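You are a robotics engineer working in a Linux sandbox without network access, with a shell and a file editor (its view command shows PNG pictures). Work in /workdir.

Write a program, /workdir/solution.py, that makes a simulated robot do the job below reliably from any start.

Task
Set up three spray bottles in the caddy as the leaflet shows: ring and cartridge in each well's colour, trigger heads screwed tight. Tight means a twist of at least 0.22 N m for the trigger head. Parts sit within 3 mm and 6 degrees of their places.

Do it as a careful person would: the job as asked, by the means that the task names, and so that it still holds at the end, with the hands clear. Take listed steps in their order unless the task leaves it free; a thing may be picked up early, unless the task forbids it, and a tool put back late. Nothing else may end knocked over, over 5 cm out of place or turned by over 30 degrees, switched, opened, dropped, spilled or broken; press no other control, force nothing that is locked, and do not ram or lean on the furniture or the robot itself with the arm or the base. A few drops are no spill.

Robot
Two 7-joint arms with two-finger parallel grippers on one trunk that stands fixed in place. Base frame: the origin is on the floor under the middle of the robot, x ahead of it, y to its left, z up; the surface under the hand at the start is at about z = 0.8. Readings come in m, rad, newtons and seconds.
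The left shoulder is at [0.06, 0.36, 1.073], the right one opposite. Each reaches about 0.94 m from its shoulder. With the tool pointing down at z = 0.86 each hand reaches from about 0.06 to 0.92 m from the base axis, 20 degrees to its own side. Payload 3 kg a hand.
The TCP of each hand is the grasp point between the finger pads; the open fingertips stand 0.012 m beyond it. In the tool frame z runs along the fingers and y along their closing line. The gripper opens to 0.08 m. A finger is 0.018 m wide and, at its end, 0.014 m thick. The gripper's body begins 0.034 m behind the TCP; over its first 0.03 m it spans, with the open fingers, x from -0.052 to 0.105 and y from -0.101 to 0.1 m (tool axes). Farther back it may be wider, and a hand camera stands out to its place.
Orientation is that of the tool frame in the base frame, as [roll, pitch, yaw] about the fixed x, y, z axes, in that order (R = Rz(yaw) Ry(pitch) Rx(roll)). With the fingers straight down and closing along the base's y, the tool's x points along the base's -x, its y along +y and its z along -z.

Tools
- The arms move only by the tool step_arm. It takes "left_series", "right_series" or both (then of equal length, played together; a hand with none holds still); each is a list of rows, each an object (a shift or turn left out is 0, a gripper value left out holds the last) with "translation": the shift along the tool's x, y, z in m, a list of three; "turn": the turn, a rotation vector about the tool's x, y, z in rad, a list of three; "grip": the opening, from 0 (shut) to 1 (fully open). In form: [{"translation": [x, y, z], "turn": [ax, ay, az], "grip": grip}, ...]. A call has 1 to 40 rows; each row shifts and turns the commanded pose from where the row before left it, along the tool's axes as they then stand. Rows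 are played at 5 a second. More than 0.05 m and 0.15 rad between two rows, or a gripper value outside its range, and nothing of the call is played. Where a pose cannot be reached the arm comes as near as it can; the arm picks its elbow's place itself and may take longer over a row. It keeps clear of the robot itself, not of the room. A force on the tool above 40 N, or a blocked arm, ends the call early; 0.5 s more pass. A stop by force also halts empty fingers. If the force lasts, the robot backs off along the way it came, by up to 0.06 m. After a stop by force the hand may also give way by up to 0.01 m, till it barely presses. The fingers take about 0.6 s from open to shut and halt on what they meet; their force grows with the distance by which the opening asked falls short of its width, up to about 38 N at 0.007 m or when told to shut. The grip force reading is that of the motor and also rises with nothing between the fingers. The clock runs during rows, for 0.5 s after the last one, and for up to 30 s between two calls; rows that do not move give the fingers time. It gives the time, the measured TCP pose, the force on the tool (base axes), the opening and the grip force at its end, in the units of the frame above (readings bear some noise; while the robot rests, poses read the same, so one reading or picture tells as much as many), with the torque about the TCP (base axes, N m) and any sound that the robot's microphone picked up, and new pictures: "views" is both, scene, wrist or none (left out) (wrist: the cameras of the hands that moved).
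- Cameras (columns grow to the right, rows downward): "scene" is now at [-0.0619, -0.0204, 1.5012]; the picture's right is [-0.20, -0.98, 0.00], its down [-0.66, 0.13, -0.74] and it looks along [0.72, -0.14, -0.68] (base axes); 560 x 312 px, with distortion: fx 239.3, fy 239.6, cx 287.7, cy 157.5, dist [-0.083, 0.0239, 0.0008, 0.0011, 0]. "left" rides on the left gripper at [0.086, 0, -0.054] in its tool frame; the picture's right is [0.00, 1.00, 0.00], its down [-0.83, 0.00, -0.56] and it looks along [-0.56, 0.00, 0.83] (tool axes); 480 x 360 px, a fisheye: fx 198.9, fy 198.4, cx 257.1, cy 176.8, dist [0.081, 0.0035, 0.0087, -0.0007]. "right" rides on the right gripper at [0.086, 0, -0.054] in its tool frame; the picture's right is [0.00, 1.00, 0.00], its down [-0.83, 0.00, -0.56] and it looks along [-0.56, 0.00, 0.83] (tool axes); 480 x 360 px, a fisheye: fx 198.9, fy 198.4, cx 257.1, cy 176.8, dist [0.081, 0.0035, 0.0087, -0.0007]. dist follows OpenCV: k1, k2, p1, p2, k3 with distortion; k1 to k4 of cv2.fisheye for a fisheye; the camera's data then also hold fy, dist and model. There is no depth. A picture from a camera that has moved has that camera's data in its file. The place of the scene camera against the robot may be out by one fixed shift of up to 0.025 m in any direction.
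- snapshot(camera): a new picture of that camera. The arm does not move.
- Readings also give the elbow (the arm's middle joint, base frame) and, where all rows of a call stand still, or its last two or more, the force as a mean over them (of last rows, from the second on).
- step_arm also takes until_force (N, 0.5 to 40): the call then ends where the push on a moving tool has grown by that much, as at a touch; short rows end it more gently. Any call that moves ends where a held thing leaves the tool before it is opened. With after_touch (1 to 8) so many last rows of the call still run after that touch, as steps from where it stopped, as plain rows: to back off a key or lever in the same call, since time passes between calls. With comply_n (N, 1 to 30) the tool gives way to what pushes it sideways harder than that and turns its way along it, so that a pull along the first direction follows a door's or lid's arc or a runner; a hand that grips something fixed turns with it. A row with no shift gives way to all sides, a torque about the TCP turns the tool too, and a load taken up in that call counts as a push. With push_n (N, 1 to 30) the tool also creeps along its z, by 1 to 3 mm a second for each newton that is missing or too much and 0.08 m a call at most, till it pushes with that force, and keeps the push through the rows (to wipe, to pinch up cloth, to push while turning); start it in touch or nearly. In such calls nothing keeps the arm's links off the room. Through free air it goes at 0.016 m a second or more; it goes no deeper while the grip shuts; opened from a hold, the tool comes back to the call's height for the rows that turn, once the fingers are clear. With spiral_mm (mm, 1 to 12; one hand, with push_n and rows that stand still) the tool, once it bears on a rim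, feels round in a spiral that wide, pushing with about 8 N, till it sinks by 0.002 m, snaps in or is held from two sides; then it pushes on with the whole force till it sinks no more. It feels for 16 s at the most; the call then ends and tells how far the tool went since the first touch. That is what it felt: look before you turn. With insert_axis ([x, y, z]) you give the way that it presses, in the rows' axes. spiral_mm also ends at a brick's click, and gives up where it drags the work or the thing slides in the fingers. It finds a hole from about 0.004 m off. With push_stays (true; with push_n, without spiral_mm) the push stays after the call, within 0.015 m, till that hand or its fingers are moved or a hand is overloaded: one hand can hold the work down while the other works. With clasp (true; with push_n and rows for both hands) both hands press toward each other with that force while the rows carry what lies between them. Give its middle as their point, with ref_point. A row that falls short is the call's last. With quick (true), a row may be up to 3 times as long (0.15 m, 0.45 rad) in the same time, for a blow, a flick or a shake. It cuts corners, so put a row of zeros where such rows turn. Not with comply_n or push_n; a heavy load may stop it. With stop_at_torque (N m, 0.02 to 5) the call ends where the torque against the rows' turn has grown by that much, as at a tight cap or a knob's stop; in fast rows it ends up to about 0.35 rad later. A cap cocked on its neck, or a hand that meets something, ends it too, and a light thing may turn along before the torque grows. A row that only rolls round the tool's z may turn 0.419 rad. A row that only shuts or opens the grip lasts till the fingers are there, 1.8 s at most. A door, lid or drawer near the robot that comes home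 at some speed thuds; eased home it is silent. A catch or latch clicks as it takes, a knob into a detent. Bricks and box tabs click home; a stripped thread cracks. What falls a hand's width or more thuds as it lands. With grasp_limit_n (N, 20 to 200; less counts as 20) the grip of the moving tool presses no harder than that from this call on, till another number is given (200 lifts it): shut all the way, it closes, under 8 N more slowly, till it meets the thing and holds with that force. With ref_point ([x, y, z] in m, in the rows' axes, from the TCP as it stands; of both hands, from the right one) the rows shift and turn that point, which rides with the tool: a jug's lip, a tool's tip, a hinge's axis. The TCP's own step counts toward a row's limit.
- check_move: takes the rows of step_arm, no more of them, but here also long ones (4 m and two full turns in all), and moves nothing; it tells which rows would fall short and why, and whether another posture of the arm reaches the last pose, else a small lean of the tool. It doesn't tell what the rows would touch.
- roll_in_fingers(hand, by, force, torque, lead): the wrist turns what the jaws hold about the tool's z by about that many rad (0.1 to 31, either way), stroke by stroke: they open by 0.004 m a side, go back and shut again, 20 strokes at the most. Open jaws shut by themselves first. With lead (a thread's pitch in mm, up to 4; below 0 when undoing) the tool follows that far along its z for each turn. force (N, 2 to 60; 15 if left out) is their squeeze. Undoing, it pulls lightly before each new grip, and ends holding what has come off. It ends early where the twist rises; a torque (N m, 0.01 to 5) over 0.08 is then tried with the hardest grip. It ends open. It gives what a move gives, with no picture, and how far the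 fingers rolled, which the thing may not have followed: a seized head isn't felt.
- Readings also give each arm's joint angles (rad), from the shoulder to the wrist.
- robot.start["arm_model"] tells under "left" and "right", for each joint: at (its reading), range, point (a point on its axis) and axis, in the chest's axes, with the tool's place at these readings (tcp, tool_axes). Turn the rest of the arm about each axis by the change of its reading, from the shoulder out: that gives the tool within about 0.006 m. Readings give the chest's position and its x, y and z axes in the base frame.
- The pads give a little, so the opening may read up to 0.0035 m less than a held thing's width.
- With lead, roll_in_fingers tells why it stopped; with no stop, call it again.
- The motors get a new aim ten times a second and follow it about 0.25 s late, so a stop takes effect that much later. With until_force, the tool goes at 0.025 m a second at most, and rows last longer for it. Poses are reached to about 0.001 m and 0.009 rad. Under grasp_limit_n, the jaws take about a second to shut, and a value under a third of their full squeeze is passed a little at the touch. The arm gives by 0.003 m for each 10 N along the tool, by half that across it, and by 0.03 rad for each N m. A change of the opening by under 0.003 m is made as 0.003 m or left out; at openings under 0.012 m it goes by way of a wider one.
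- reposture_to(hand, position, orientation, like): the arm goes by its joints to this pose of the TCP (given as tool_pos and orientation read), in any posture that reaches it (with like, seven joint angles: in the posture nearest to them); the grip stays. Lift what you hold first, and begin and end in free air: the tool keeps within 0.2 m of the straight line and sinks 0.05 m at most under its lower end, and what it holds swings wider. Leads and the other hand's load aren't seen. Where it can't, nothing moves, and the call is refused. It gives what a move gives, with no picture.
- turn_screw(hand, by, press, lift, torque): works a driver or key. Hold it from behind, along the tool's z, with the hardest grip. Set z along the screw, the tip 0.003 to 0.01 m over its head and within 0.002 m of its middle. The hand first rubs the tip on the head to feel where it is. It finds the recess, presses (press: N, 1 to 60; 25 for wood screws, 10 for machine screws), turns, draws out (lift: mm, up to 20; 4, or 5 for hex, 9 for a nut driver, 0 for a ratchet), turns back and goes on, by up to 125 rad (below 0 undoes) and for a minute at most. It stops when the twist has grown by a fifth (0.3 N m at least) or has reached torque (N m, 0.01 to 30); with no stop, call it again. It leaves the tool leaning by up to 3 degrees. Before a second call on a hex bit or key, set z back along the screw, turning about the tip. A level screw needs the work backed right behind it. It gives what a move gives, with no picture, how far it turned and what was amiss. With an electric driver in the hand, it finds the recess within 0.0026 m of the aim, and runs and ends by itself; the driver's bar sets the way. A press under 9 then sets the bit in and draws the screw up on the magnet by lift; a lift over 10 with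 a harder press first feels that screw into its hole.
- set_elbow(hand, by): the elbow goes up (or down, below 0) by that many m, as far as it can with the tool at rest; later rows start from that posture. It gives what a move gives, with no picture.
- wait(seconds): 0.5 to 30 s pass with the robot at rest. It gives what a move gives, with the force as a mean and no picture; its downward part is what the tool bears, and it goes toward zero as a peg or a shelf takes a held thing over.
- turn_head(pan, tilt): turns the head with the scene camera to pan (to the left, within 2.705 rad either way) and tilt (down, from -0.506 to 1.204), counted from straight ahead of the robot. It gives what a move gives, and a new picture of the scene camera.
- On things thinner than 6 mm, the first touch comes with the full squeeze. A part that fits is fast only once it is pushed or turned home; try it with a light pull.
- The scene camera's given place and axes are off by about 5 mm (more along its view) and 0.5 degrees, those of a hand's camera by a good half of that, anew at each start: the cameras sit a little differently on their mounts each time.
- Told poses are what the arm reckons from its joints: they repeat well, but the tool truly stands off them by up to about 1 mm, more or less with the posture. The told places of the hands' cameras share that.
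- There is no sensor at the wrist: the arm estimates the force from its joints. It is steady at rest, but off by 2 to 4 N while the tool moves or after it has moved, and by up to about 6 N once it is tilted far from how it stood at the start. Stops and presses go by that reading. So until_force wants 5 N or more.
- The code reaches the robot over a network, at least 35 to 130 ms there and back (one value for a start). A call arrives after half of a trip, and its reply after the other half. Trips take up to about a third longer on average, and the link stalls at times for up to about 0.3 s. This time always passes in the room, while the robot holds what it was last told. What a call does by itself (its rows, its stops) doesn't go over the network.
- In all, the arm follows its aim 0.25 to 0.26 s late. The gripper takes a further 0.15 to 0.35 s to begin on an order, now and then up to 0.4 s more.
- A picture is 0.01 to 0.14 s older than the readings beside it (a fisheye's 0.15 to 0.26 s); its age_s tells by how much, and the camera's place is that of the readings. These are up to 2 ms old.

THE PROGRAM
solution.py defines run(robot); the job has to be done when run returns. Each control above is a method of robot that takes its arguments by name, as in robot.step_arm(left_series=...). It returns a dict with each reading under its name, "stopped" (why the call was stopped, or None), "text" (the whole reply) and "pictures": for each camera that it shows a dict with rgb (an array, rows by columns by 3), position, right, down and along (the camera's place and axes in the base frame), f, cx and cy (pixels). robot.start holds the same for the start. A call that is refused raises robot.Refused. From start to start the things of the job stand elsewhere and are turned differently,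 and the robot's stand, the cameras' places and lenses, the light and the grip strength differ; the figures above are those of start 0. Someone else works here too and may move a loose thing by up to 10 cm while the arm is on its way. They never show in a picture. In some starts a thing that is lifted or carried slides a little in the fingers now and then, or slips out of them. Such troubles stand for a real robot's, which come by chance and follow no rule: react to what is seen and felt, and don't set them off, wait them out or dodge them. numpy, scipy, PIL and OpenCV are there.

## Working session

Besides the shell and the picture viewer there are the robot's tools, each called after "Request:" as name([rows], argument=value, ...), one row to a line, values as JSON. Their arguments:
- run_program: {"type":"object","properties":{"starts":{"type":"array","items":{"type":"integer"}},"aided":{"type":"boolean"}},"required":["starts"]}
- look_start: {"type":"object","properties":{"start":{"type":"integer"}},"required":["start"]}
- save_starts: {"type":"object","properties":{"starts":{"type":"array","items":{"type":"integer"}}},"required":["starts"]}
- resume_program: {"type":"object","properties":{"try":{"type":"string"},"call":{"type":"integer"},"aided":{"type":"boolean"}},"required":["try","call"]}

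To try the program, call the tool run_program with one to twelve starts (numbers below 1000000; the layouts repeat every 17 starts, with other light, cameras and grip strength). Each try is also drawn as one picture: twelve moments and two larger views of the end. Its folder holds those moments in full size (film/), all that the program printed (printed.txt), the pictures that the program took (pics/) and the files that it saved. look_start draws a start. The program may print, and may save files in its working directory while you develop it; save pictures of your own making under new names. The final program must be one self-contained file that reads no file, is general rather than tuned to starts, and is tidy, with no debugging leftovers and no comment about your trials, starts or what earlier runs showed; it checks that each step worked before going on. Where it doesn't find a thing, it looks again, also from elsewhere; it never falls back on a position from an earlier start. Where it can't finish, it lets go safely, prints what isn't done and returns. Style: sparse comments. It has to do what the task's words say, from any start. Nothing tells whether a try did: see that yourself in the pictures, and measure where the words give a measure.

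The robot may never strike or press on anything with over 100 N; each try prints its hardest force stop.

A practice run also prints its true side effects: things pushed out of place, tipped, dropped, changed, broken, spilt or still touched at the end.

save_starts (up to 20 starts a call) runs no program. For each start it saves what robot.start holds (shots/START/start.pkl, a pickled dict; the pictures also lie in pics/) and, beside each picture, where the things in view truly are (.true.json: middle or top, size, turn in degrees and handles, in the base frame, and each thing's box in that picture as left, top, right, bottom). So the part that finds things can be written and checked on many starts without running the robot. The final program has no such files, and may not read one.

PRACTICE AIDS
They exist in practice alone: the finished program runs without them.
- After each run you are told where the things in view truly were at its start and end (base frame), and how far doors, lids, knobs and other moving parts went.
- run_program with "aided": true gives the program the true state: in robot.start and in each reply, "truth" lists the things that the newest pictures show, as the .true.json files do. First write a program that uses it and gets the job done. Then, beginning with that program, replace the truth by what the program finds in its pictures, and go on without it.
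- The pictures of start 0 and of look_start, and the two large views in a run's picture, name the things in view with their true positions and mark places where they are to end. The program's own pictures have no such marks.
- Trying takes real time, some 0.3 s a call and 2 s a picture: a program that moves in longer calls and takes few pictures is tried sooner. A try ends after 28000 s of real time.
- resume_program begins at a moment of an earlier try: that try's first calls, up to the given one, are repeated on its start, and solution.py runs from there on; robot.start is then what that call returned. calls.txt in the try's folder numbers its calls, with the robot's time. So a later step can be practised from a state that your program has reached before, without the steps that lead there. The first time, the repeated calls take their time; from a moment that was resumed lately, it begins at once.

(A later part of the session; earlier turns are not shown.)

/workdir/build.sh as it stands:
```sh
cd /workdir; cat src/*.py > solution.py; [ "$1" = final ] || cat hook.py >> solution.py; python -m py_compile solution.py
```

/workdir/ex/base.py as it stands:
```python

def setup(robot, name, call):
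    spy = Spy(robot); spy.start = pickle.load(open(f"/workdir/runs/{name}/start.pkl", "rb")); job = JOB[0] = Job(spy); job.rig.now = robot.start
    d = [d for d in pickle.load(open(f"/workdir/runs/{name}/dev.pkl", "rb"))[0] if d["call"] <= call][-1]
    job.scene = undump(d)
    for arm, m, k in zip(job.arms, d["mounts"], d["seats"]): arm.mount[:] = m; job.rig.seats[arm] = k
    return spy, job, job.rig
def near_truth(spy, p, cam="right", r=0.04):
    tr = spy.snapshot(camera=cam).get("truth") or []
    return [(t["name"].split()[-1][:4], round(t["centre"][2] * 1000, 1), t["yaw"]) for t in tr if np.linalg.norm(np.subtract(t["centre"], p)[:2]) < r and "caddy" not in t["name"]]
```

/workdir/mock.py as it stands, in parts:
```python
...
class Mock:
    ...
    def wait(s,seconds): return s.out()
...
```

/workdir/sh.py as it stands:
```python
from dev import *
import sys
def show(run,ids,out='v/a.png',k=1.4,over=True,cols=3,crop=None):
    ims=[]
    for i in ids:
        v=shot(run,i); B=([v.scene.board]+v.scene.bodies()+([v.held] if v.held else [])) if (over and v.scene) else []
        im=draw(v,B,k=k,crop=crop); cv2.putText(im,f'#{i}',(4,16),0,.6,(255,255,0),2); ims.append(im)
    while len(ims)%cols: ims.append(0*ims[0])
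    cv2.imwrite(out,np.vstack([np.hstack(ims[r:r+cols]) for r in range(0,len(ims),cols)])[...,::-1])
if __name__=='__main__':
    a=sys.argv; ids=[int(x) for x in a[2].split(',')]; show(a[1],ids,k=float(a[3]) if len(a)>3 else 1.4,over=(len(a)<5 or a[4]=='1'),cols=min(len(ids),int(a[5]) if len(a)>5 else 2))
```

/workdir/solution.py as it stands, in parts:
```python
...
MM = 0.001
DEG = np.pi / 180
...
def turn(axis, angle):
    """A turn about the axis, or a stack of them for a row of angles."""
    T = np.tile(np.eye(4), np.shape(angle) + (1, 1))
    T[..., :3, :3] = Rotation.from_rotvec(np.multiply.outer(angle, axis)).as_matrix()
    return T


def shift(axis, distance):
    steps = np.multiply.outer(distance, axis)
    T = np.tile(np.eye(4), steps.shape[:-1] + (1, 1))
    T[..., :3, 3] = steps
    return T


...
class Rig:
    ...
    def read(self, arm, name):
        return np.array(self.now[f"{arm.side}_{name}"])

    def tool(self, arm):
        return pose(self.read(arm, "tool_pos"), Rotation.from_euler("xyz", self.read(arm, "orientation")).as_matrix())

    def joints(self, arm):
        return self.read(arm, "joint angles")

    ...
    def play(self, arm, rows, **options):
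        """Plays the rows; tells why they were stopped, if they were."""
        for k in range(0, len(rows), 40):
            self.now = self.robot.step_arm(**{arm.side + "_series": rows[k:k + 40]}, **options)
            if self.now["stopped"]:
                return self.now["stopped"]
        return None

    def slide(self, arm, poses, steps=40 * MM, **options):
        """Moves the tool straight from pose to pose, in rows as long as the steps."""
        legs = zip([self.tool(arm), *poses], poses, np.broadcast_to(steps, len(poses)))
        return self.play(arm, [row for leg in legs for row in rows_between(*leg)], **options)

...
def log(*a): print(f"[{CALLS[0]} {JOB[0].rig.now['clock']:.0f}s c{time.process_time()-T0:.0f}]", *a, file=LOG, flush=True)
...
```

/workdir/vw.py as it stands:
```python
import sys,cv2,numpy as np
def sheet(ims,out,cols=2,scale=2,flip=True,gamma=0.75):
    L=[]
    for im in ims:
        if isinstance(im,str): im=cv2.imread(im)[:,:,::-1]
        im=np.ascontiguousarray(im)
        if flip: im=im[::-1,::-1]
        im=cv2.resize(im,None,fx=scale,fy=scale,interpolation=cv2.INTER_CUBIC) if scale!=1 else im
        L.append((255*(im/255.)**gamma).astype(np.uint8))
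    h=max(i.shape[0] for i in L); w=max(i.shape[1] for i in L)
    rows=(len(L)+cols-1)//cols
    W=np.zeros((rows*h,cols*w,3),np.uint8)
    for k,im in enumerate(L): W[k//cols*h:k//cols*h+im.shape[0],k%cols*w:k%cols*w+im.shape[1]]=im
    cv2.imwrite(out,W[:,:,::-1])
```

```bash
cd /workdir; cat > ex/e22.py <<'E'
def run(robot):
    spy, job, rig = setup(robot, "029_start28", 306); arm = job.arms[0]
    T0 = rig.tool(arm); z0 = T0[2, 3]; p = T0[:3, 3]
    def state(tag):
        rig.now = spy.wait(seconds=0.5)
        tr = near_truth(spy, p)
        log(tag, f"dz {(rig.tool(arm)[2,3]-z0)*1000:.1f} tq", rig.read(arm, "torque")[2].round(2), [t[1:] for t in tr if t[0] in ("bott", "head")], f"j7 {rig.joints(arm)[6]:.2f}")
    def at(dz, ang): return shift(Z, dz * MM) @ T0 @ turn(Z, ang * DEG)
    def go(*legs): rig.slide(arm, [at(*l) for l in legs], 2 * MM)
    def reset(): go((18, 0), (0, 0)); rig.play(arm, [{}] * 3, push_n=8)
    state("start")
    for ang in (0, -1.5, -3, -4.5, -6, -8):
        go((6, ang), (18, ang)); state(f"along {ang}"); reset()
    state("down")
    for ang in (-1.5, -3, -4.5, -6):
        go((0, ang)); state(f" turned {ang}"); go((18, ang)); state(f"first {ang}"); reset()
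    state("down")
    for ang in (4, 2, 0, -2, -4):
        go((0, 20), (0, ang), (18, ang)); state(f"cw20 back to {ang}"); reset()
    for ang in (-4, -8):
        go((12, 0), (12, ang), (18, ang)); state(f"lifted then {ang}"); reset()
    state("end")
E
sh build.sh; cat ex/base.py ex/e22.py >> solution.py
```

```text
(no output)
```

Request:
resume_program(try="029_start28", call=306, aided=true)

```text
start 28: the program ran to its end; ended at 833 s after 105 calls; force stops 0; side effects: caddy head1 is still touched; picture: runs/031_start28/film.png
truly, at the start (base frame, m): square bottle middle [0.583, -0.19, 0.87], turned -51.0 degrees; red code ring middle [0.889, -0.372, 0.815], turned 143.0 degrees; red refill cartridge middle [0.571, -0.278, 0.836], turned 79.0 degrees; square bottle middle [0.706, 0.136, 0.87], turned -118.0 degrees; blue code ring middle [0.782, -0.597, 0.818], turned -103.0 degrees; blue refill cartridge middle [0.874, -0.555, 0.836], turned 25.0 degrees; square bottle middle [0.71, 0.015, 0.87], turned 143.0 degrees; green code ring middle [0.611, -0.618, 0.818], turned -179.0 degrees; green refill cartridge middle [0.906, -0.287, 0.812], turned -88.0 degrees; trigger head middle [0.814, 0.068, 0.836], turned -115.0 degrees; trigger head middle [0.771, -0.236, 0.836], turned 67.0 degrees; trigger head middle [0.57, -0.368, 0.836], turned 54.0 degrees; bottle caddy leaflet middle [0.67, 0.428, 0.933], turned -82.0 degrees; bottle caddy middle [0.685, -0.23, 0.833], turned -90.0 degrees; bottle caddy board middle [0.72, -0.23, 0.863], turned -90.0 degrees
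truly, at the end (base frame, m): square bottle middle [0.686, -0.33, 0.874], turned 2.0 degrees; red code ring middle [0.684, -0.13, 0.908], turned 119.0 degrees; red refill cartridge middle [0.685, -0.131, 0.911], turned 56.0 degrees; square bottle middle [0.684, -0.13, 0.874], turned 91.0 degrees; blue code ring middle [0.686, -0.231, 0.908], turned -39.0 degrees; blue refill cartridge middle [0.685, -0.231, 0.911], turned 94.0 degrees; square bottle middle [0.686, -0.23, 0.874], turned -180.0 degrees; green code ring middle [0.686, -0.33, 0.908], turned -102.0 degrees; trigger head middle [0.814, 0.068, 0.836], turned -115.0 degrees; trigger head middle [0.673, -0.33, 0.908], turned -89.0 degrees; trigger head middle [0.57, -0.368, 0.836], turned 54.0 degrees; bottle caddy middle [0.686, -0.23, 0.833], turned -89.0 degrees; bottle caddy board middle [0.72, -0.23, 0.863], turned -90.0 degrees; sponge middle [0.99, -0.31, 0.816]; nail brush middle [1.0, -0.44, 0.817], turned -20.0 degrees; kitchen cleaner trigger middle [1.117, -0.386, 1.025], turned to -0.0 degrees (shut 0.0, open 20.0)
truly, parts that move: kitchen cleaner trigger turns from 0 (shut) to 20 (open) degrees: -0 at the start, -0 to -0 on the way, -0 at the end
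```

```bash
cd /workdir; sed 's/ c[0-9]*\]/]/; s/np.float64//g' runs/031_start28/log.txt | grep -v "slide off" | cut -c1-200
```

```text
[2 674s] start dz 0.0 tq 0.1 [(874.0, 0.0), (909.0, -89.0)] j7 -3.09
[5 678s] along 0 dz 17.9 tq 0.03 [(892.0, 0.0), (926.0, -90.0)] j7 -3.09
[10 686s] along -1.5 dz 14.9 tq -0.12 [(889.0, 1.0), (923.0, -88.0)] j7 -3.11
[15 694s] along -3 dz 14.1 tq -0.09 [(888.0, 1.0), (923.0, -87.0)] j7 -3.13
[20 702s] along -4.5 dz 14.1 tq -0.11 [(888.0, 2.0), (923.0, -85.0)] j7 -3.17
[25 711s] along -6 dz 14.2 tq -0.01 [(888.0, 3.0), (923.0, -84.0)] j7 -3.18
[30 719s] along -8 dz 14.0 tq -0.2 [(888.0, 5.0), (922.0, -82.0)] j7 -3.21
[34 725s] down dz -0.3 tq 0.03 [(874.0, -2.0), (908.0, -89.0)] j7 -3.09
[37 727s]  turned -1.5 dz -0.3 tq 0.05 [(874.0, -1.0), (908.0, -88.0)] j7 -3.10
[40 731s] first -1.5 dz 15.0 tq -0.22 [(889.0, -1.0), (923.0, -88.0)] j7 -3.11
[45 737s]  turned -3 dz -0.2 tq 0.33 [(874.0, 0.0), (908.0, -87.0)] j7 -3.12
[48 741s] first -3 dz 12.8 tq -0.01 [(887.0, 1.0), (921.0, -86.0)] j7 -3.13
[53 748s]  turned -4.5 dz -0.2 tq -0.02 [(874.0, 2.0), (908.0, -85.0)] j7 -3.15
[56 751s] first -4.5 dz 14.1 tq -0.21 [(888.0, 2.0), (923.0, -85.0)] j7 -3.16
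[61 758s]  turned -6 dz -0.3 tq 0.11 [(874.0, 4.0), (908.0, -83.0)] j7 -3.18
[64 762s] first -6 dz 14.7 tq -0.08 [(889.0, 4.0), (923.0, -83.0)] j7 -3.18
[68 767s] down dz -0.4 tq 0.2 [(874.0, -2.0), (908.0, -89.0)] j7 -3.08
[71 772s] cw20 back to 4 dz 13.8 tq -0.07 [(888.0, -2.0), (923.0, -94.0)] j7 -3.00
[76 782s] cw20 back to 2 dz 13.5 tq -0.13 [(888.0, 2.0), (922.0, -92.0)] j7 -3.04
[81 791s] cw20 back to 0 dz 14.2 tq -0.09 [(888.0, 3.0), (923.0, -90.0)] j7 -3.06
[86 800s] cw20 back to -2 dz 15.6 tq -0.13 [(874.0, 2.0), (924.0, -87.0)] j7 -3.10
[91 810s] cw20 back to -4 dz 13.9 tq -0.04 [(874.0, 2.0), (923.0, -86.0)] j7 -3.13
[96 819s] lifted then -4 dz 14.2 tq -0.04 [(888.0, 5.0), (923.0, -86.0)] j7 -3.13
[101 827s] lifted then -8 dz 14.2 tq -0.28 [(874.0, 2.0), (923.0, -82.0)] j7 -3.19
[105 833s] end dz -0.2 tq 0.32 [(874.0, 2.0), (908.0, -89.0)] j7 -3.06
```

```bash
cd /workdir; grep -n "standing head" src_028/e_plan.py | cut -c1-220; for s in 0 11; do echo == $s; grep "PLAN head\|TROUBLE\|enter.*w\(3[45]\|19\|18\|20\)\.\|SCREW" runs/026_start$s/log.txt | tail -n 14 | sed 's/ rough False//; s/ c[0-9]*\]/]/; s/  */ /g' | cut -c1-125; done
```

```text
6:CROWN, LIFT = 149 * MM, 127 * MM  # where a standing head is held, and how far it is lifted to clear its post
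52:    "standing head": exact_holds("head", [
121:        return HOLDS["standing head" if standing(body) else "lying head"]
== 0
[420 874s] SCREW from -100.9 z0.9800 j7 -0.99
[434 915s] SCREWED to -9.5
[438 921s] PLAN head [151 224 24] -> mat [-93 370 39] left cost 27 w36 o45 z101 tilt 15/15
[453 956s] enter left 0.3 w34.4 err[-1.4 0.4 2.2] tilt 104/100 yaw -103.0
[457 962s] PLAN head [-93 291 24] -> post [ 115 -120 4] right cost 17 w36 o45 z103 tilt 16/85
[476 1008s] enter left 1.0 w34.8 err[ 0.2 0. -0. ] tilt 1/1 yaw -101.0
[480 1014s] PLAN head [ 102 -115 81] -> well [-35 99 18] right cost 14 w21 o44 z149 tilt 13/13
[497 1046s] TROUBLE the right arm cannot move there (it found no way there; nothing moved)
[500 1048s] TROUBLE the right arm cannot move there (it found no way there; nothing moved)
[503 1050s] TROUBLE the right arm cannot move there (it found no way there; nothing moved)
[506 1052s] TROUBLE the right arm cannot move there (it found no way there; nothing moved)
[519 1082s] enter left -0.1 w18.9 err[ 0.6 -0. 0.6] tilt 0/0 yaw -135.0
[523 1088s] PLAN head [ 105 -109 81] -> well [-35 100 18] right cost 14 w21 o44 z149 tilt 13/13
[530 1103s] TROUBLE the right arm was stopped (stopped (right hand): the held thing left the tool; the commanded pose is now 
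== 11
[43 72s] PLAN head [51 -6 25] -> mat [ -47 -357 39] right cost 65 rough True w4 o15 z61 tilt 11/11
[56 126s] TROUBLE the head has swung in the fingers
[62 137s] TROUBLE the head has swung in the fingers
[68 147s] TROUBLE the head has swung in the fingers
[91 194s] TROUBLE the hand met something on its way to the red ring
[190 385s] TROUBLE the green ring is no longer where it was
[228 454s] TROUBLE the blue ring is no longer where it was
[289 565s] TROUBLE the red cartridge is no longer where it was
[378 754s] TROUBLE the hand met something on its way to the green cartridge
[452 893s] TROUBLE the hand met something on its way to the green cartridge
[506 1005s] TROUBLE the hand met something on its way to the green cartridge
[578 1146s] TROUBLE the hand met something on its way to the green cartridge
[651 1278s] TROUBLE the hand met something on its way to the green cartridge
```

```bash
cd /workdir; sed -n 52,54p src_028/e_plan.py; grep -n "FOUND" runs/029_start3/log.txt | cut -c1-330; awk -F'[][ ]' '$2>=255 && $2<=331' runs/029_start3/log.txt | grep -v FOUND | sed 's/ c[0-9]*\]/]/; s/  */ /g' | cut -c1-170
```

```text
    "standing head": exact_holds("head", [
        (0, CROWN / MM, tilt, flip, 0, 21, 44, 10 * flip + abs(tilt)) for flip in (0, 1) for tilt in (0, -13, 13)]),
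}
1:[43 70s c60] FOUND rC[ 115 -386]t0:0.81 hH[102 237]t102:0.79 gC[  65 -129]t0:0.78 bC[ -38 -318]t0:0.77 hH[-161  107]t102:0.76 gR[ -89 -259]t0:0.76 bB[-12 294]t0:0.72 bB[137  87]t0:0.68 bR[170 -15]t24:0.69 hH[ 150 -217]t111:0.65 bB[ 68 356]t0:0.60 rR[ -59 -397]t28:0.72 missing [] fixed 2
54:[222 457s c138] FOUND hH[102 237]t102:0.79 gC[  65 -129]t0:0.78 hH[-161  108]t102:0.76 hH[ 150 -217]t111:0.65 rC[  98 -291]t87:0.70 missing [] fixed 2
72:[291 630s c181] FOUND hH[103 237]t102:0.79 hH[-160  107]t102:0.76 hH[ -28 -264]t101:0.61 missing [] fixed 2
[257 536s] enter left -1.5 w26.1 err[ 0.9 -0.8 -0.4] tilt 0/0 yaw 132.0
[261 542s] track red cartridge #46 s0.58 d[ 0.3 -0.7] 0.0 err[ 0.7 -1.8 -0.4] tilt 0/0 yaw 135.0
[261 542s] PLAN head [ 150 -217 23] -> mat [ -80 -209 39] right cost 10 rough True w36 o50 z103 tilt 6/13
[267 581s] track head #47 s0.55 d[ 0.1 -0.1] 0.2 err[ 5.1 -25.6 -0.6] tilt 111/111 yaw 10.0
[274 600s] enter left -1.6 w35.0 err[-16.8 -20.8 7.2] tilt 101/90 yaw 48.0
[278 609s] track head #49 s0.23 d[1.8 0.9] 0.2 err[-20.1 -22. -0. ] tilt 101/101 yaw -50.0
[278 609s] TROUBLE the head is not where it was put
[291 630s] PLAN head [ -28 -264 24] -> stand [ 115 -120 4] right cost 4 rough False w36 o45 z103 tilt 17/85
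[295 640s] track head #54 s0.53 d[ 0.4 -0.3] -0.1 err[-19. -18.3 0.1] tilt 101/101 yaw -50.0
[303 658s] grip #55 w35.0 s0.42 tube 0.88 [ 0.6 -0.2 -1.9] [ 0. -1. 0.1] err[25.6 -7.2 1.3] tilt 1/1 yaw -106.0
[303 658s] track post #55 s0.82 d[ 0.4 -0. ] -0.0 
[308 671s] grip #56 w35.0 s0.48 [-0.8 -0. 3. ] [ 0. 1.5 -0. ] err[25.7 -6.5 0.1] tilt 1/0 yaw -106.0
[309 680s] enter left -0.5 w35.0 err[25.6 -7.2 1.3] tilt 1/1 yaw -106.0
[313 686s] track head #57 s0.39 d[-0.5 0. ] -3.2 err[24.7 -6.7 -0.4] tilt 0/0 yaw -105.0
[313 686s] PLAN head [ 127 -123 82] -> well [-34 -1 18] right cost 0 rough False w21 o44 z149 tilt 0/0
[318 692s] track head #58 s0.38 d[-0.8 -0.2] 4.3 err[23.9 -6.9 -0.4] tilt 0/0 yaw -105.0
[324 708s] grip #59 w18.5 s0.36 tube 0.09 [0. 0. 0.] [0. 0. 0.] err[ 5.7 22.8 -0.1] tilt 0/1 yaw -12.0
[324 708s] track caddy #59 s0.79 d[-0.6 0.5] -0.1 err[-0.3 -0.2 -1.2] tilt 0/0 yaw -90.0
[324 708s] track blue cartridge #59 s0.88 d[-1.3 -0.1] 0.0 err[-0.3 -0.2 -0.2] tilt 0/0 yaw 130.0
[329 718s] grip #60 w18.5 s0.32 [0. 0. 0.] [0. 0. 0.] err[ 5.5 23.4 -0.8] tilt 0/1 yaw -11.0
[330 724s] enter left 0.6 w18.5 err[ 5.7 22.8 -0.1] tilt 0/1 yaw -12.0
[330 724s] SCREW from -101.1 z0.9798 j7 -1.13
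[331 728s] twist 176 z0.9782 tq -0.16 w18.5
```

```bash
cd /workdir; sed -n '/^def resting/,/^def locate_leaflet/p' src/c_search.py; python sh.py 029_start3 47,54 2 1 2
```

```text
def resting(name, tipped, floor, yaws):
    """Poses of a thing with its middle over the origin and its lowest point on the floor (degrees)."""
    shape, poses = SHAPES[name], []
    for side in (-90, 90) if name == "head" else (0,):
        attitude = turn(Y, tipped * DEG) @ turn(Z, side * DEG)
        x, y, _ = carry(attitude, shape.middle)
        T = pose((-x, -y, floor - carry(attitude, shape.corners)[:, 2].min())) @ attitude
        poses += [turn(Z, yaw * DEG) @ T for yaw in yaws]
    return poses


def rests(name, usual):
    """Groups of poses in which a part usually lies, or else may lie."""
    def tipped(angle, floor, step):
        return resting(name, angle, floor, range(0, 360, step))

    kind = name.split()[-1]
    if usual:
        return [tipped(LYING["head"], MAT, 12) if kind == "head" else
                resting(name, 0, MAT, range(0, 90, 15) if kind == "bottle" else [0])]
    if kind == "ring":
        return [tipped(0, COUNTER, 360) + tipped(28, COUNTER, 45)]
    if kind == "cartridge":
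        return [tipped(86, COUNTER, 20) + tipped(86, MAT, 20), tipped(180, MAT, 360) + tipped(0, COUNTER, 360)]
    if kind == "bottle":
        return [tipped(20, COUNTER, 30), tipped(90, COUNTER, 12), tipped(90, MAT, 12)]
    return [tipped(101, MAT, 12), tipped(89, COUNTER, 12) + tipped(101, COUNTER, 12), tipped(114, COUNTER, 12)]


def nearest_views(body, views, count=5):
    def worth(view):
        uv = view.project(carry(body.T, body.shape.point[::7]))
        return sample(view.valid, uv[:, None]).mean() / np.linalg.norm(body.centre - view.T[:3, 3]) ** 2

    return sorted((view for view in views if worth(view) > 1), key=worth, reverse=True)[:count]


def overlap(a, b):
    if np.linalg.norm(a.centre - b.centre) > a.shape.radius + b.shape.radius:
        return False
    points = carry(inv(b.T) @ a.T, np.array([piece.centre for piece in a.shape.pieces] + [a.shape.middle]))
    return any((piece.depth(points) > 0).any() for piece in b.shape.pieces)


def settle(body, views, others, reaches=COARSE):
    """Fits a loose part freely, and then flat on the mat if the pictures allow that."""
    body.views = nearest_views(body, views)
    fit([body], body.views, FREE, reaches, others)
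    body.score = support(body, body.views, others)
    if body.kind != "head" and lean(body.T) < 14 * DEG and abs(body.T[2, 3] - MAT) < 6 * MM:
        flat = body.at(pose(np.r_[body.centre[:2], MAT]) @ turn(Z, heading(body.T[:3, 0])))
        fit([flat], body.views, FLAT, FINE, others)
        score = support(flat, body.views, others)
        if score > body.score - 0.05:
            body.T, body.score = flat.T, score


def polish(body, views, others):
    """Fits a part that does not stand flat again from turned poses, and keeps the best."""
    if lean(body.T) > 1 * DEG:
        about, begin = pose(carry(body.T, body.shape.middle)), body.T
        for axis in np.vstack([np.eye(3), -np.eye(3)]):
            other = body.at(about @ turn(axis, (10 if body.kind == "head" else 22) * DEG) @ inv(about) @ begin)
            settle(other, views, others)
            if other.score > body.score + 0.01:
                body.T, body.score, body.views = other.T, other.score, other.views


def search(names, views, known, board, around=None):
    """Finds as many of the named parts as it can; also gives the best of the rejected guesses."""
    def allowed(places):
        local = (places - board.T[:2, 3]) @ board.T[:2, :2]
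        free = (abs(local[..., 0]) < 0.215) & (abs(local[..., 1]) < 0.56)
        for body in known + found:
            if body.kind in PARTS:
                free &= np.linalg.norm(places - carry(body.T, body.shape.middle)[:2], axis=2) > 22 * MM
        return free

    def fits_in(body):
        return body.name in missing and not any(
            overlap(body, other) or other.kind in PARTS and overlap(other, body) for other in known + found)

    middle, span = (board.T[:3, 3], (0.27, 0.6, 0)) if around is None else (around, (0.2, 0.2, 0))
    mosaic = Mosaic(views, middle - span, middle + span)
    missing, found, candidates = list(names), [], []
    for usual in (True, False):
        for name in sorted(set(missing)):
            for poses in rests(name, usual):
                for body in mosaic.peaks(name, poses, missing.count(name) + (2 if usual else 4), allowed):
                    if fits_in(body):
                        settle(body, views, known + found)
                        candidates.append(body)
        candidates.sort(key=lambda body: -body.score)
        for body in candidates:
            if body.score > body.shape.enough + 0.12 * usual and fits_in(body):
                polish(body, views, known + found)
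                found.append(body)
                missing.remove(body.name)
    return found, [body for body in candidates if fits_in(body)]


def locate(body, views, others=(), yaws=range(-40, 41, 4), anew=False):
    """Fits the caddy or the board, searching around its pose if it is not there. Tells if it was found."""
    def guesses():
        if not anew:
            yield body.at(body.T)
        if yaws:
            poses = [pose(MAT * Z, body.T[:3, :3]) @ turn(Z, yaw * DEG) for yaw in yaws]
            span = 0.22 + body.shape.radius
            yield from Mosaic(views, body.T[:3, 3] - span, body.T[:3, 3] + span).peaks(body.name, poses, 4)

    for guess in guesses():
        fit([guess], views, FLAT, COARSE, others)
        if support(guess, views, others) > body.shape.enough:
            body.T = guess.T
            return True
    return False


def locate_leaflet(board, views):
```

View /workdir/v/a.png

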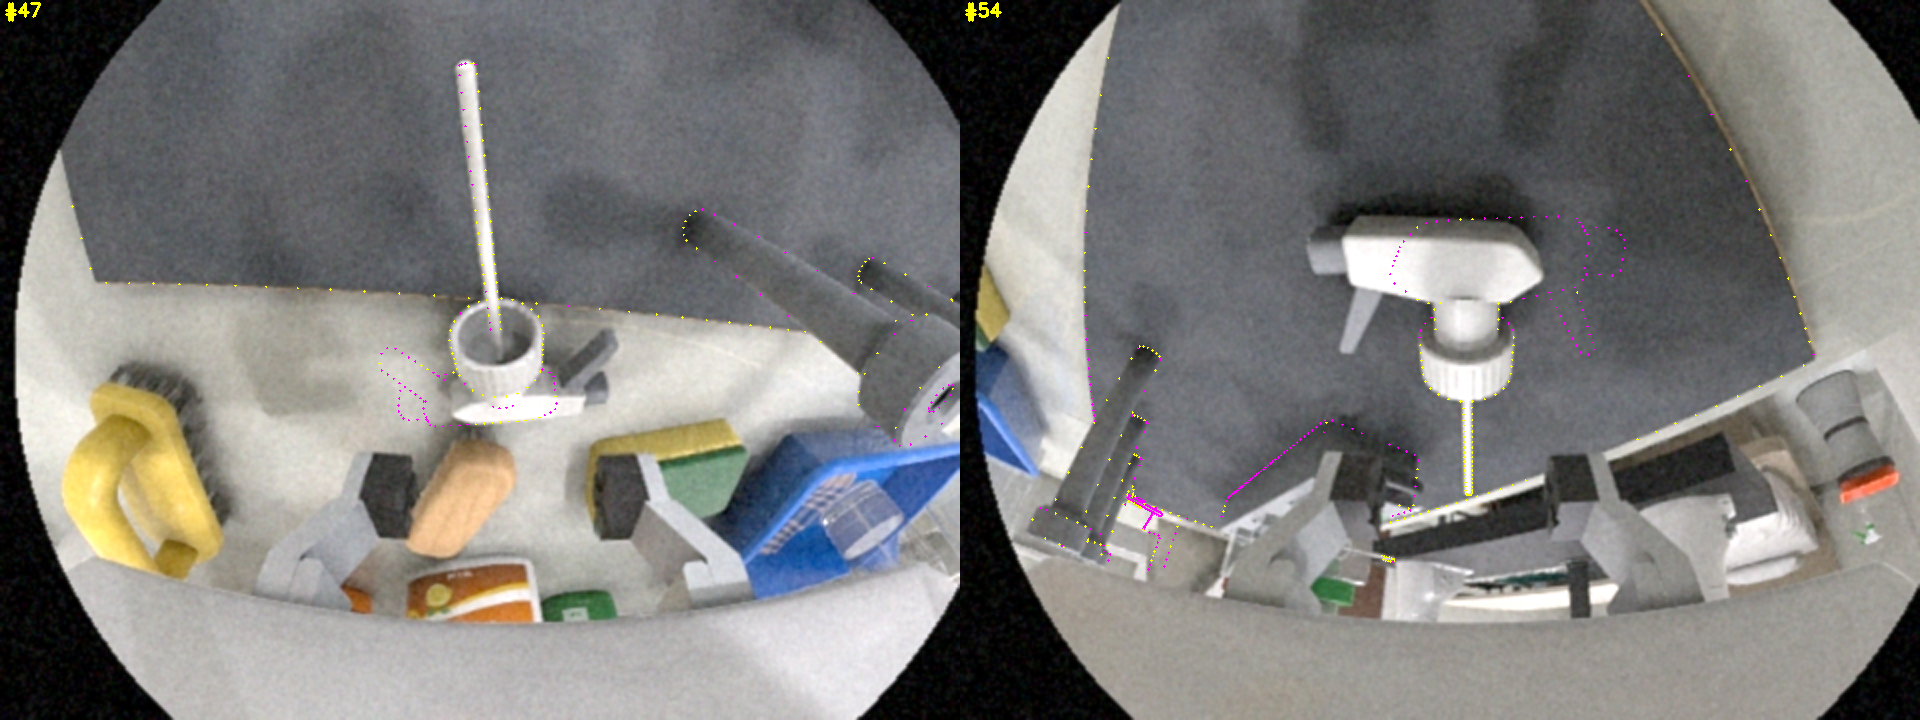

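```bash
cd /workdir; export OMP_NUM_THREADS=1; cat dev.py | head -50; cat rp.py
```

```text
import pickle,glob,os,time,sys
import numpy as np, cv2
np.set_printoptions(suppress=True,linewidth=200,precision=4)
for f in sorted(glob.glob('/workdir/src/*.py')): exec(compile(open(f).read(),f,'exec'))
from vw import sheet
SEAT0=pose((.0862,0,-.0542),Rotation.from_matrix(np.c_[[0,1,0],[-.829,0,-.559],[-.559,0,.829]]).as_matrix())@turn(X,-.2*DEG)
def load(run,widths=None,mounts=None):
    if isinstance(run,int): run=os.path.basename((glob.glob(f'/workdir/runs/018_start{run}')+glob.glob(f'/workdir/runs/019_start{run}'))[0])
    S=pickle.load(open(f'/workdir/runs/{run}/shots.pkl','rb'))
    M=mounts or {'left':np.zeros(6),'right':np.zeros(6)}
    V=[]
    for i,s in enumerate(S):
        v=View(s,pose(*s['tool']),0.08 if widths is None else widths[i],SEAT0,M[s['hand']]); v.raw=s['rgb']; v.tag=s['tag']; v.truth=s['truth']; v.hand=s['hand']; V.append(v)
    th={(t['name'],tuple(t['centre'])):t for s in S for t in (s['truth'] or [])}
    return V,M,list(th.values())
def draw(v,bodies,k=3,crop=None,others=(),found=False,gamma=0.75):
    im=cv2.resize((255*np.clip(v.rgb/1.3,0,1)**gamma).astype(np.uint8),None,fx=k,fy=k,interpolation=cv2.INTER_CUBIC)
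    for b in bodies:
        e=Edges(b,v,2,[o for o in list(bodies)+list(others) if o is not b])
        if not e.count: continue
        for p,n,m,t in zip(e.uv,e.normal,e.miss,e.trust):
            cv2.circle(im,tuple(np.round(((p+.5)*k-.5)*4).astype(int)),3,(255,255,0) if t*np.exp(-(m/.9)**2)>.4 else (255,0,255),-1,shift=2)
    if crop is not None:
        c,r=crop; c=v.project(np.array(c)); im=cv2.getRectSubPix(im,(int(2*r*k),int(2*r*k)),tuple(map(float,c*k)))
    return im
def undump(d):
    def B(x):
        b = Body(x[0], x[1]); b.moves = x[2]; return b
    fixed = [B(x) for x in d["fixed"]]; sc = Scene(B(d["board"]), fixed[0]); sc.fixed, sc.zones = fixed, d["zones"]
    sc.loose = [B(x) for x in d["loose"]]
    for place, colour, parts in d["wells"]:
        w = Well(sc.caddy, place, colour); w.parts = {b.kind: b for b in map(B, parts)}; sc.wells.append(w)
    return sc
_RUN={}
def rundata(run):
    if run not in _RUN: _RUN[run]=pickle.load(open(f'/workdir/runs/{run}/dev.pkl','rb'))
    return _RUN[run]
def shot(run,i):
    s=rundata(run)[1][i]; p=dict(s['picture']); p['rgb']=cv2.imdecode(p['rgb'],1)
    m=np.zeros(6) if not s['scene'] else s['scene']['mounts'][s['hand']=='left'].copy()
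    v=View(p,s['tool'],s['width'],s.get('seat',SEAT0),m); v.raw=p['rgb']; v.truth=s['truth']; v.hand=s['hand']; v.call=s['call']
    v.scene=undump(s['scene']) if s['scene'] else None
    v.held=Body(s['held'][0],s['tool']@s['held'][1]) if s['held'] else None
    return v
_CAL={}
def recal(run):
    if run not in _CAL:
        M={'left':np.zeros(6),'right':np.zeros(6)}; sc=undump(rundata(run)[0][0]); V=[shot(run,i) for i in range(1,11)]
        for v in V: v.mount=M[v.hand]
        pv=[pad_view([v for v in V if v.hand==h]) for h in M]
from pl import *
class Still:
    class Refused(Exception): pass
    def __init__(s,start): s.start=start
def job_at(run,call):
    st=pickle.load(open(f'runs/{run}/start.pkl','rb')); j=Job(Still(st)); d=[d for d in rundata(run)[0] if d['call']==call][0]; j.scene=undump(d); return j
def parts(T,opening,P):
    L=carry(inv(T),P); o={}
    for n,b,r in zip(('palm','bulge1','bulge2','flange','plug','camera','boom','wrist','knob'),HAND,HAND_CORNERS):
        g=box_gaps(L,b[None],[r]); k=g.argmin(); o[n]=(g[k],L[k])
    F=np.c_[L[:,0],abs(L[:,1])-opening/2,L[:,2]]; g=box_gaps(F,FINGER); o['finger']=(g.min(),L[g.argmin()])
    return ' '.join(f'{n} {g*1000:.1f}@{np.round(l*1000).astype(int)}' for n,(g,l) in sorted(o.items(),key=lambda x:x[1][0])[:3])
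```

```bash
cd /workdir; for s in 17 21; do echo == $s; awk -F'[][ ]' '$2<=(s==17?175:100)' s=$s runs/029_start$s/log.txt | sed 's/ c[0-9]*\]/]/; s/  */ /g' | cut -c1-190; done; awk -F'[][ ]' '$2>=203 && $2<=210' runs/029_start3/log.txt | cut -c1-170;  awk -F'[][ ]' '$2>=278 && $2<=300' runs/029_start21/log.txt | cut -c1-190
```

```text
== 17
[44 70s] FOUND hH[-137 -140]t102:0.83 gC[-156 40]t0:0.81 bC[ 62 -238]t0:0.81 gR[ 28 -377]t0:0.80 rC[ 42 -189]t0:0.80 bR[ 126 -251]t0:0.80 hH[ 99 -55]t102:0.79 hH[152 222]t103:0.69 bB[ 62 162
[44 70s] PLAN head [ 99 -55 25] -> mat [ 11 -286 39] right cost 48 rough True w4 o23 z68 tilt 5/27
[50 111s] track head #11 s0.82 d[ 0.1 -0. ] -0.0 err[0.2 0.7 0.5] tilt 102/101 yaw 145.0
[59 133s] stop: step_arm stopped in row 23 (right hand): F; the
[59 138s] slide off [ 0.8 -1.3 10.5] [ 0.3 -0.3 -0.2] [ 0.1 -1.4 0.1]
[59 138s] enter left 8.5 w2.6 err[ 2. 0.8 -1.7] tilt 101/95 yaw 98.0
[61 143s] slide off [-1.1 1.9 -0.7] [-0.4 0.1 0.3] [ 1.8 0.6 -1.9]
[63 144s] track head #13 s0.25 d[-0.6 -3.6] -0.1 err[ 2.3 7.9 -0. ] tilt 101/101 yaw 171.0
[63 144s] TROUBLE the head is not where it was put
[76 165s] FOUND hH[-137 -140]t102:0.83 gC[-156 40]t0:0.81 bC[ 62 -238]t0:0.84 gR[ 29 -377]t0:0.83 rC[ 42 -189]t0:0.84 bR[ 126 -251]t0:0.80 hH[152 222]t103:0.69 bB[ 63 162]t0:0.65 bB[-11 348]
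[76 165s] PLAN bottle [109 302 58] -> well [-35 100 4] left cost 1 rough False w49 o66 z82 tilt 0/0
[83 185s] track bottle #18 s0.72 d[-0.4 -0.1] -0.4 err[ 0.2 -0.1 -0.4] tilt 0/0 yaw -155.0
[91 200s] track caddy #19 s0.76 d[0.1 1.9] -0.1 err[ 0.1 -0.2 -1.4] tilt 0/0 yaw -90.0
[94 203s] stop: step_arm stopped in row 12 (left hand): F; the 
[94 206s] slide off [0.3 0.4 8.9] [-0.1 0.1 0.1] [-2. 0.2 1. ]
[94 206s] enter left 8.4 w45.6 err[-0.2 0.5 8.4] tilt 0/0 yaw -180.0
[96 212s] FAST bottle
[103 230s] track bottle #20 s0.74 d[0.2 0.5] 0.0 err[ 0.4 0.4 -0.4] tilt 0/0 yaw 180.0
[103 230s] track bottle #20 s0.74 d[ 0. -0.] 0.0 err[ 0.4 0.3 -0.4] tilt 0/0 yaw 180.0
[103 230s] PLAN bottle [-11 348 58] -> well [-35 2 4] left cost 3 rough False w49 o66 z82 tilt 0/0
[107 240s] track bottle #21 s0.65 d[-0.1 0.1] 0.7 err[ 0.2 0.1 -0.4] tilt 0/0 yaw 151.0
[112 252s] stop: reposture_to stopped (left hand): the held thing left the tool; the commanded pose is now the measured heard: thud
[112 254s] TROUBLE the left arm did not get there (stopped (left hand): the held thing left the tool; the commanded pose is now the measured one)
[128 280s] FOUND hH[-137 -140]t102:0.83 gC[-156 40]t0:0.81 bC[ 62 -238]t0:0.84 gR[ 28 -377]t0:0.83 rC[ 42 -189]t0:0.84 bR[ 126 -251]t0:0.80 hH[152 222]t103:0.69 bB[ 62 161]t0:0.65 rR[ -82 -3
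[128 280s] PLAN bottle [ 62 161 58] -> well [-35 2 4] left cost 3 rough False w49 o66 z82 tilt 0/0
[135 305s] track bottle #26 s0.74 d[-0.1 0. ] 0.3 err[ 0. -0.3 -0.4] tilt 0/0 yaw -8.0
[143 322s] track caddy #27 s0.79 d[-0.1 -0.3] -0.0 err[ 0. -0.5 -1.4] tilt 0/0 yaw -90.0
[146 329s] enter left 0.2 w46.1 err[ 0.1 -0.1 -0.3] tilt 0/0 yaw -90.0
[150 337s] track bottle #28 s0.58 d[-0.3 0.5] 0.0 err[-0.3 0. -0.4] tilt 0/0 yaw -90.0
[150 337s] track bottle #28 s0.57 d[-0. 0.] 0.0 err[-0.3 0.1 -0.4] tilt 0/0 yaw -90.0
[150 337s] PLAN bottle [-100 350 25] -> mat [-110 250 0] left cost 7 rough False w49 o66 z77 tilt 1/90
[155 353s] track bottle #29 s0.67 d[-0.5 -0.4] -0.4 err[-0.2 0. -0.1] tilt 90/90 yaw 157.0
[165 370s] stop: step_arm stopped in row 18 (left hand): F; the 
[165 374s] slide off [-0. -0.3 7.2] [-0. 0. 0.2] [ 0.6 -3.1 5.7]
[165 374s] enter left 5.2 w46.6 err[-9.7 -5.2 0.9] tilt 0/22 yaw 30.0
[169 380s] track bottle #31 s0.20 d[5.4 0.6] 1.5 err[-24.2 -17.2 -0.4] tilt 0/0 yaw 30.0
[169 380s] TROUBLE the bottle is not where it was put
== 21
[44 70s] FOUND bR[ 56 -166]t0:0.83 rC[-127 -332]t0:0.82 gR[ 20 -371]t0:0.80 rR[-155 -189]t0:0.80 hH[-114 -14]t101:0.78 bC[ -44 -371]t0:0.78 gC[ 124 -263]t0:0.77 hH[156 5]t100:0.74 hH[ -4 371
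[44 70s] PLAN head [156 5 24] -> mat [ 125 -308 39] right cost 58 rough True w59 o80 z132 tilt 12/13
[49 110s] track head #11 s0.72 d[0.2 0.1] 0.2 err[-0.5 0.2 0.4] tilt 100/100 yaw -179.0
[51 116s] stop: step_arm stopped in row 1 (right hand): the held thing left the tool; the commanded pose is now the
[53 121s] TROUBLE the fingers missed the head
[68 149s] FOUND bR[ 56 -164]t0:0.83 rC[-127 -330]t0:0.82 gR[ 20 -369]t0:0.80 rR[-155 -187]t0:0.80 hH[-114 -12]t101:0.78 bC[ -44 -369]t0:0.78 gC[ 124 -261]t0:0.77 hH[ -4 373]t105:0.71 bB[ -6 
[68 149s] PLAN head [153 20 25] -> mat [ 145 -308 39] right cost 79 rough True w59 o80 z130 tilt 12/11
[72 184s] track head #16 s0.70 d[-0. -0.] -0.1 err[-0.1 -0.1 0.6] tilt 101/101 yaw -163.0
[75 193s] stop: step_arm stopped in row 32 (right hand): F; the
[75 200s] slide off [ -0.3 0.2 -66.7] [0.4 0.4 0.1] [0.3 2.3 0.4]
[75 200s] TROUBLE the right hand was stopped or lost its part on the way up
[76 200s] stop: step_arm stopped in row 13 (right hand): the held thing left the tool; the commanded pose is now th
[76 207s] slide off [ 25. -10.5 -50.1] [-0.3 -0.4 -0.4] [0. 2.1 0.3]
[83 216s] TROUBLE the head slipped out of the fingers
[97 240s] FOUND bR[ 56 -166]t0:0.81 rC[-126 -330]t0:0.82 gR[ 20 -370]t0:0.81 rR[-154 -187]t0:0.80 hH[-113 -12]t101:0.78 bC[ -44 -370]t0:0.79 gC[ 124 -262]t0:0.75 hH[ -4 373]t105:0.71 bB[ -5 
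[205 428s c126]   track blue cartridge #35 s0.71 d[ 1.5 -0. ] 0.0 err[ 1.3 -0.3 -0.2] tilt 0/0 yaw 130.0
[205 428s c128] PLAN red cartridge [ 115 -386   24] -> well [-35  99  88] right cost 2 rough False w28 o42 z48 tilt 0/0
[208 434s c128]   track red cartridge #36 s0.16 d[-2.7 -0.6] 0.0 err[ 14.1 -94.9  12.3] tilt 0/86 yaw 2.0
[208 434s c128] TROUBLE the red cartridge is no longer where it was
[281 637s c239]   track blue cartridge #56 s0.70 d[0.5 0.1] -0.0 err[ 0.7  0.  -0.4] tilt 0/0 yaw -15.0
[281 637s c242] PLAN red cartridge [-127 -331   25] -> well [-34  99  88] right cost 2 rough False w28 o42 z48 tilt 0/0
[284 643s c242]   track red cartridge #57 s0.08 d[0. 1.] 0.0 err[-44.7   2.4   0.3] tilt 0/0 yaw -12.0
[284 643s c242] TROUBLE the red cartridge is no longer where it was
[298 666s c257] FOUND hH[-114  -14]t101:0.77 gC[ 123 -263]t0:0.74 hH[ -3 371]t105:0.72 rC[ -82 -333]t0:0.75 missing ['head'] fixed 2
```

```bash
cd /workdir; diff src_028/g_scene.py src/g_scene.py | cut -c1-200; grep -n -A4 "^FASTENINGS" src_028/e_plan.py | cut -c1-200; diff src_028/h_eyes.py src/h_eyes.py | cut -c1-200 | tail -n 32
```

```text
7c7
< MOUTH = {"bottle": 37 * MM, "ring": 30 * MM, "cartridge": 32 * MM, "head": 105 * MM, "post": 110.5 * MM}
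---
> MOUTH = {"bottle": 37 * MM, "ring": 30 * MM, "cartridge": 32 * MM, "head": 105 * MM, "stand": 110.5 * MM}
76,88c76,92
<     def post_poses(self):
<         return [self.board.T @ pose(post * MM + 4 * MM * Z) for post in POSTS]
< 
<     def vacant(self, places):
<         """Those of the places at which no loose head stands."""
<         return [T for T in places if all(apart(T, body.T)[0] > 30 * MM for body in filter(standing, self.loose))]
< 
<     def post_goal(self, arms, world):
<         """The free posts in which a head can be stood and then taken from above."""
<         poses = spun(self.vacant(self.post_poses()), 24)
<         holds = HOLDS["standing head"]
<         cost = np.min([reach(arm, world, poses, holds, holds.cost, LIFT)[0].min(1) for arm in arms], 0)
<         return Goal("post", poses, MOUTH["post"], cost, -25 * MM * self.board.T[:3, 0])
---
>     def stands(self):
>         """Where a head can stand upright, with what that costs: in the posts, and loose on the bottles."""
>         posts = [(self.board.T @ pose(post * MM + 4 * MM * Z), 0) for post in POSTS]
>         necks = [(shift(Z, THREAD_TRAVEL) @ well.seat("head"), 5 if well.place[1] else np.inf)
>                  for well in self.wells if "head" not in well.parts]
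>         return [(T, cost) for T, cost in posts + necks if self.vacant(T)]
> 
>     def vacant(self, place):
>         return all(apart(place, body.T)[0] > 30 * MM for body in filter(standing, self.loose))
> 
>     def stand_goal(self, arms, world):
>         """The free stands from which a head can then be taken from above."""
>         places, costs = zip(*self.stands())
>         poses, holds = spun(places, 24), HOLDS["standing head"]
>         base = holds.cost + np.repeat(costs, 24)[:, None]
>         cost = np.min([reach(arm, world, poses, holds, base, shift(Z, LIFT), 240)[0].min(1) for arm in arms], 0)
>         return Goal("stand", poses, MOUTH["stand"], cost, -40 * MM * self.board.T[:3, 0])
91c95
<         """Where the body has to go next. A lying head is stood in a post, to be taken from above."""
---
>         """Where the body has to go next. A lying head is first stood up."""
93,98c97,104
<             return self.post_goal(arms, world)
<         release = {"head": shift(Z, THREAD_TRAVEL) @ turn(Z, THREAD_TURN), "cartridge": shift(Z, CARTRIDGE_DROP)}
<         poses = [well.seat(body.kind) @ release.get(body.kind, pose()) for well in self.wells
<                  if well.name(body.kind) == body.name and body.kind not in well.parts]
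<         beside = 50 * MM * self.board.T[:3, 0] * (body.kind == "head")  # to see the tube against the mat
<         return Goal("well", spun(poses, SPINS[body.kind]), MOUTH[body.kind], beside=beside)
---
>             return self.stand_goal(arms, world)
>         wells = [well for well in self.wells if well.name(body.kind) == body.name and body.kind not in well.parts]
>         if body.kind != "head":
>             poses = [well.seat(body.kind) @ shift(Z, CARTRIDGE_DROP * (body.kind == "cartridge")) for well in wells]
>             return Goal("well", spun(poses, SPINS[body.kind]), MOUTH[body.kind])
>         poses = [well.seat("head") @ shift(Z, THREAD_TRAVEL) @ turn(Z, THREAD_TURN) for well in wells]
>         order = [0.06 * abs(well.place[1]) - 0.02 * well.place[1] for well in wells]  # the outer ones serve as stands
>         return Goal("well", poses, MOUTH["head"], order, 50 * MM * self.board.T[:3, 0])
56:FASTENINGS = {"bottle": exact_holds("bottle", [(0, 130, 0, 0, 0, 14, 14, 0)]),
57-              "ring": exact_holds("red ring", [(0, 28, 0, 0, 0, 33, 33, 0)]),
58-              "cartridge": exact_holds("red cartridge", [(0, 63, 0, 0, 0, 6, 6, 0)]),
59-              "head": exact_holds("head", [(0, CROWN / MM, 0, flip, 0, 21, 44, flip) for flip in (0, 1)])}
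60-# Where else a part can be pinched: pose off its axis, range of heights, width, depth of the pads, spins.
33c35,36
<             stops = route(arm, self.scene.world(), begin, q, self.rig.width(arm), self.load(arm))
---
>             load = self.load(arm, (0, -20, 20, -45, 45) if self.rig.width(arm) < 6 * MM else (0, -2, 2))
>             stops = route(arm, self.scene.world(), begin, q, self.rig.width(arm), load)
41,43c44,45
<         T = pose((0.3, np.sign(arm.shoulder[1]) * 0.45, 1.25)) @ DOWN
<         if not within(self.rig.tool(arm), T, 20 * MM, 0.2):
<             self.go(arm, T, arm.solve(T[None])[0][0])
---
>         if not within(self.rig.tool(arm), arm.parked, 20 * MM, 0.2):
>             self.go(arm, arm.parked, arm.parked_joints)
50c52,55
<         self.go(arm, T, arm.inverse(T[None], near[None], 15, 0)[0][0])
---
>         q, error = arm.inverse(T[None], near[None], 15, 0)
>         if error[0] > 3 * MM:
>             raise Trouble(f"the {arm.side} arm does not reach the place")
>         self.go(arm, T, q[0])
144a150,152
>         for place, _ in scene.stands():
>             if "head" in scene.missing() and scene.stage() == "head":
>                 scene.loose += self.upright_head(place, views)
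146c154
<             if in_sight(Body("bottle", well.seat("bottle")), 0.17):
---
>             if in_sight(Body("bottle", well.seat("bottle")), 0.17) and scene.vacant(well.seat("head")):
148,151d155
<         necks = [shift(Z, THREAD_TRAVEL) @ well.seat("head") for well in scene.wells if len(well.parts) == 3]
<         for place in scene.vacant(scene.post_poses() + necks):
<             if "head" in scene.missing():
<                 scene.loose += self.upright_head(place, views)
```

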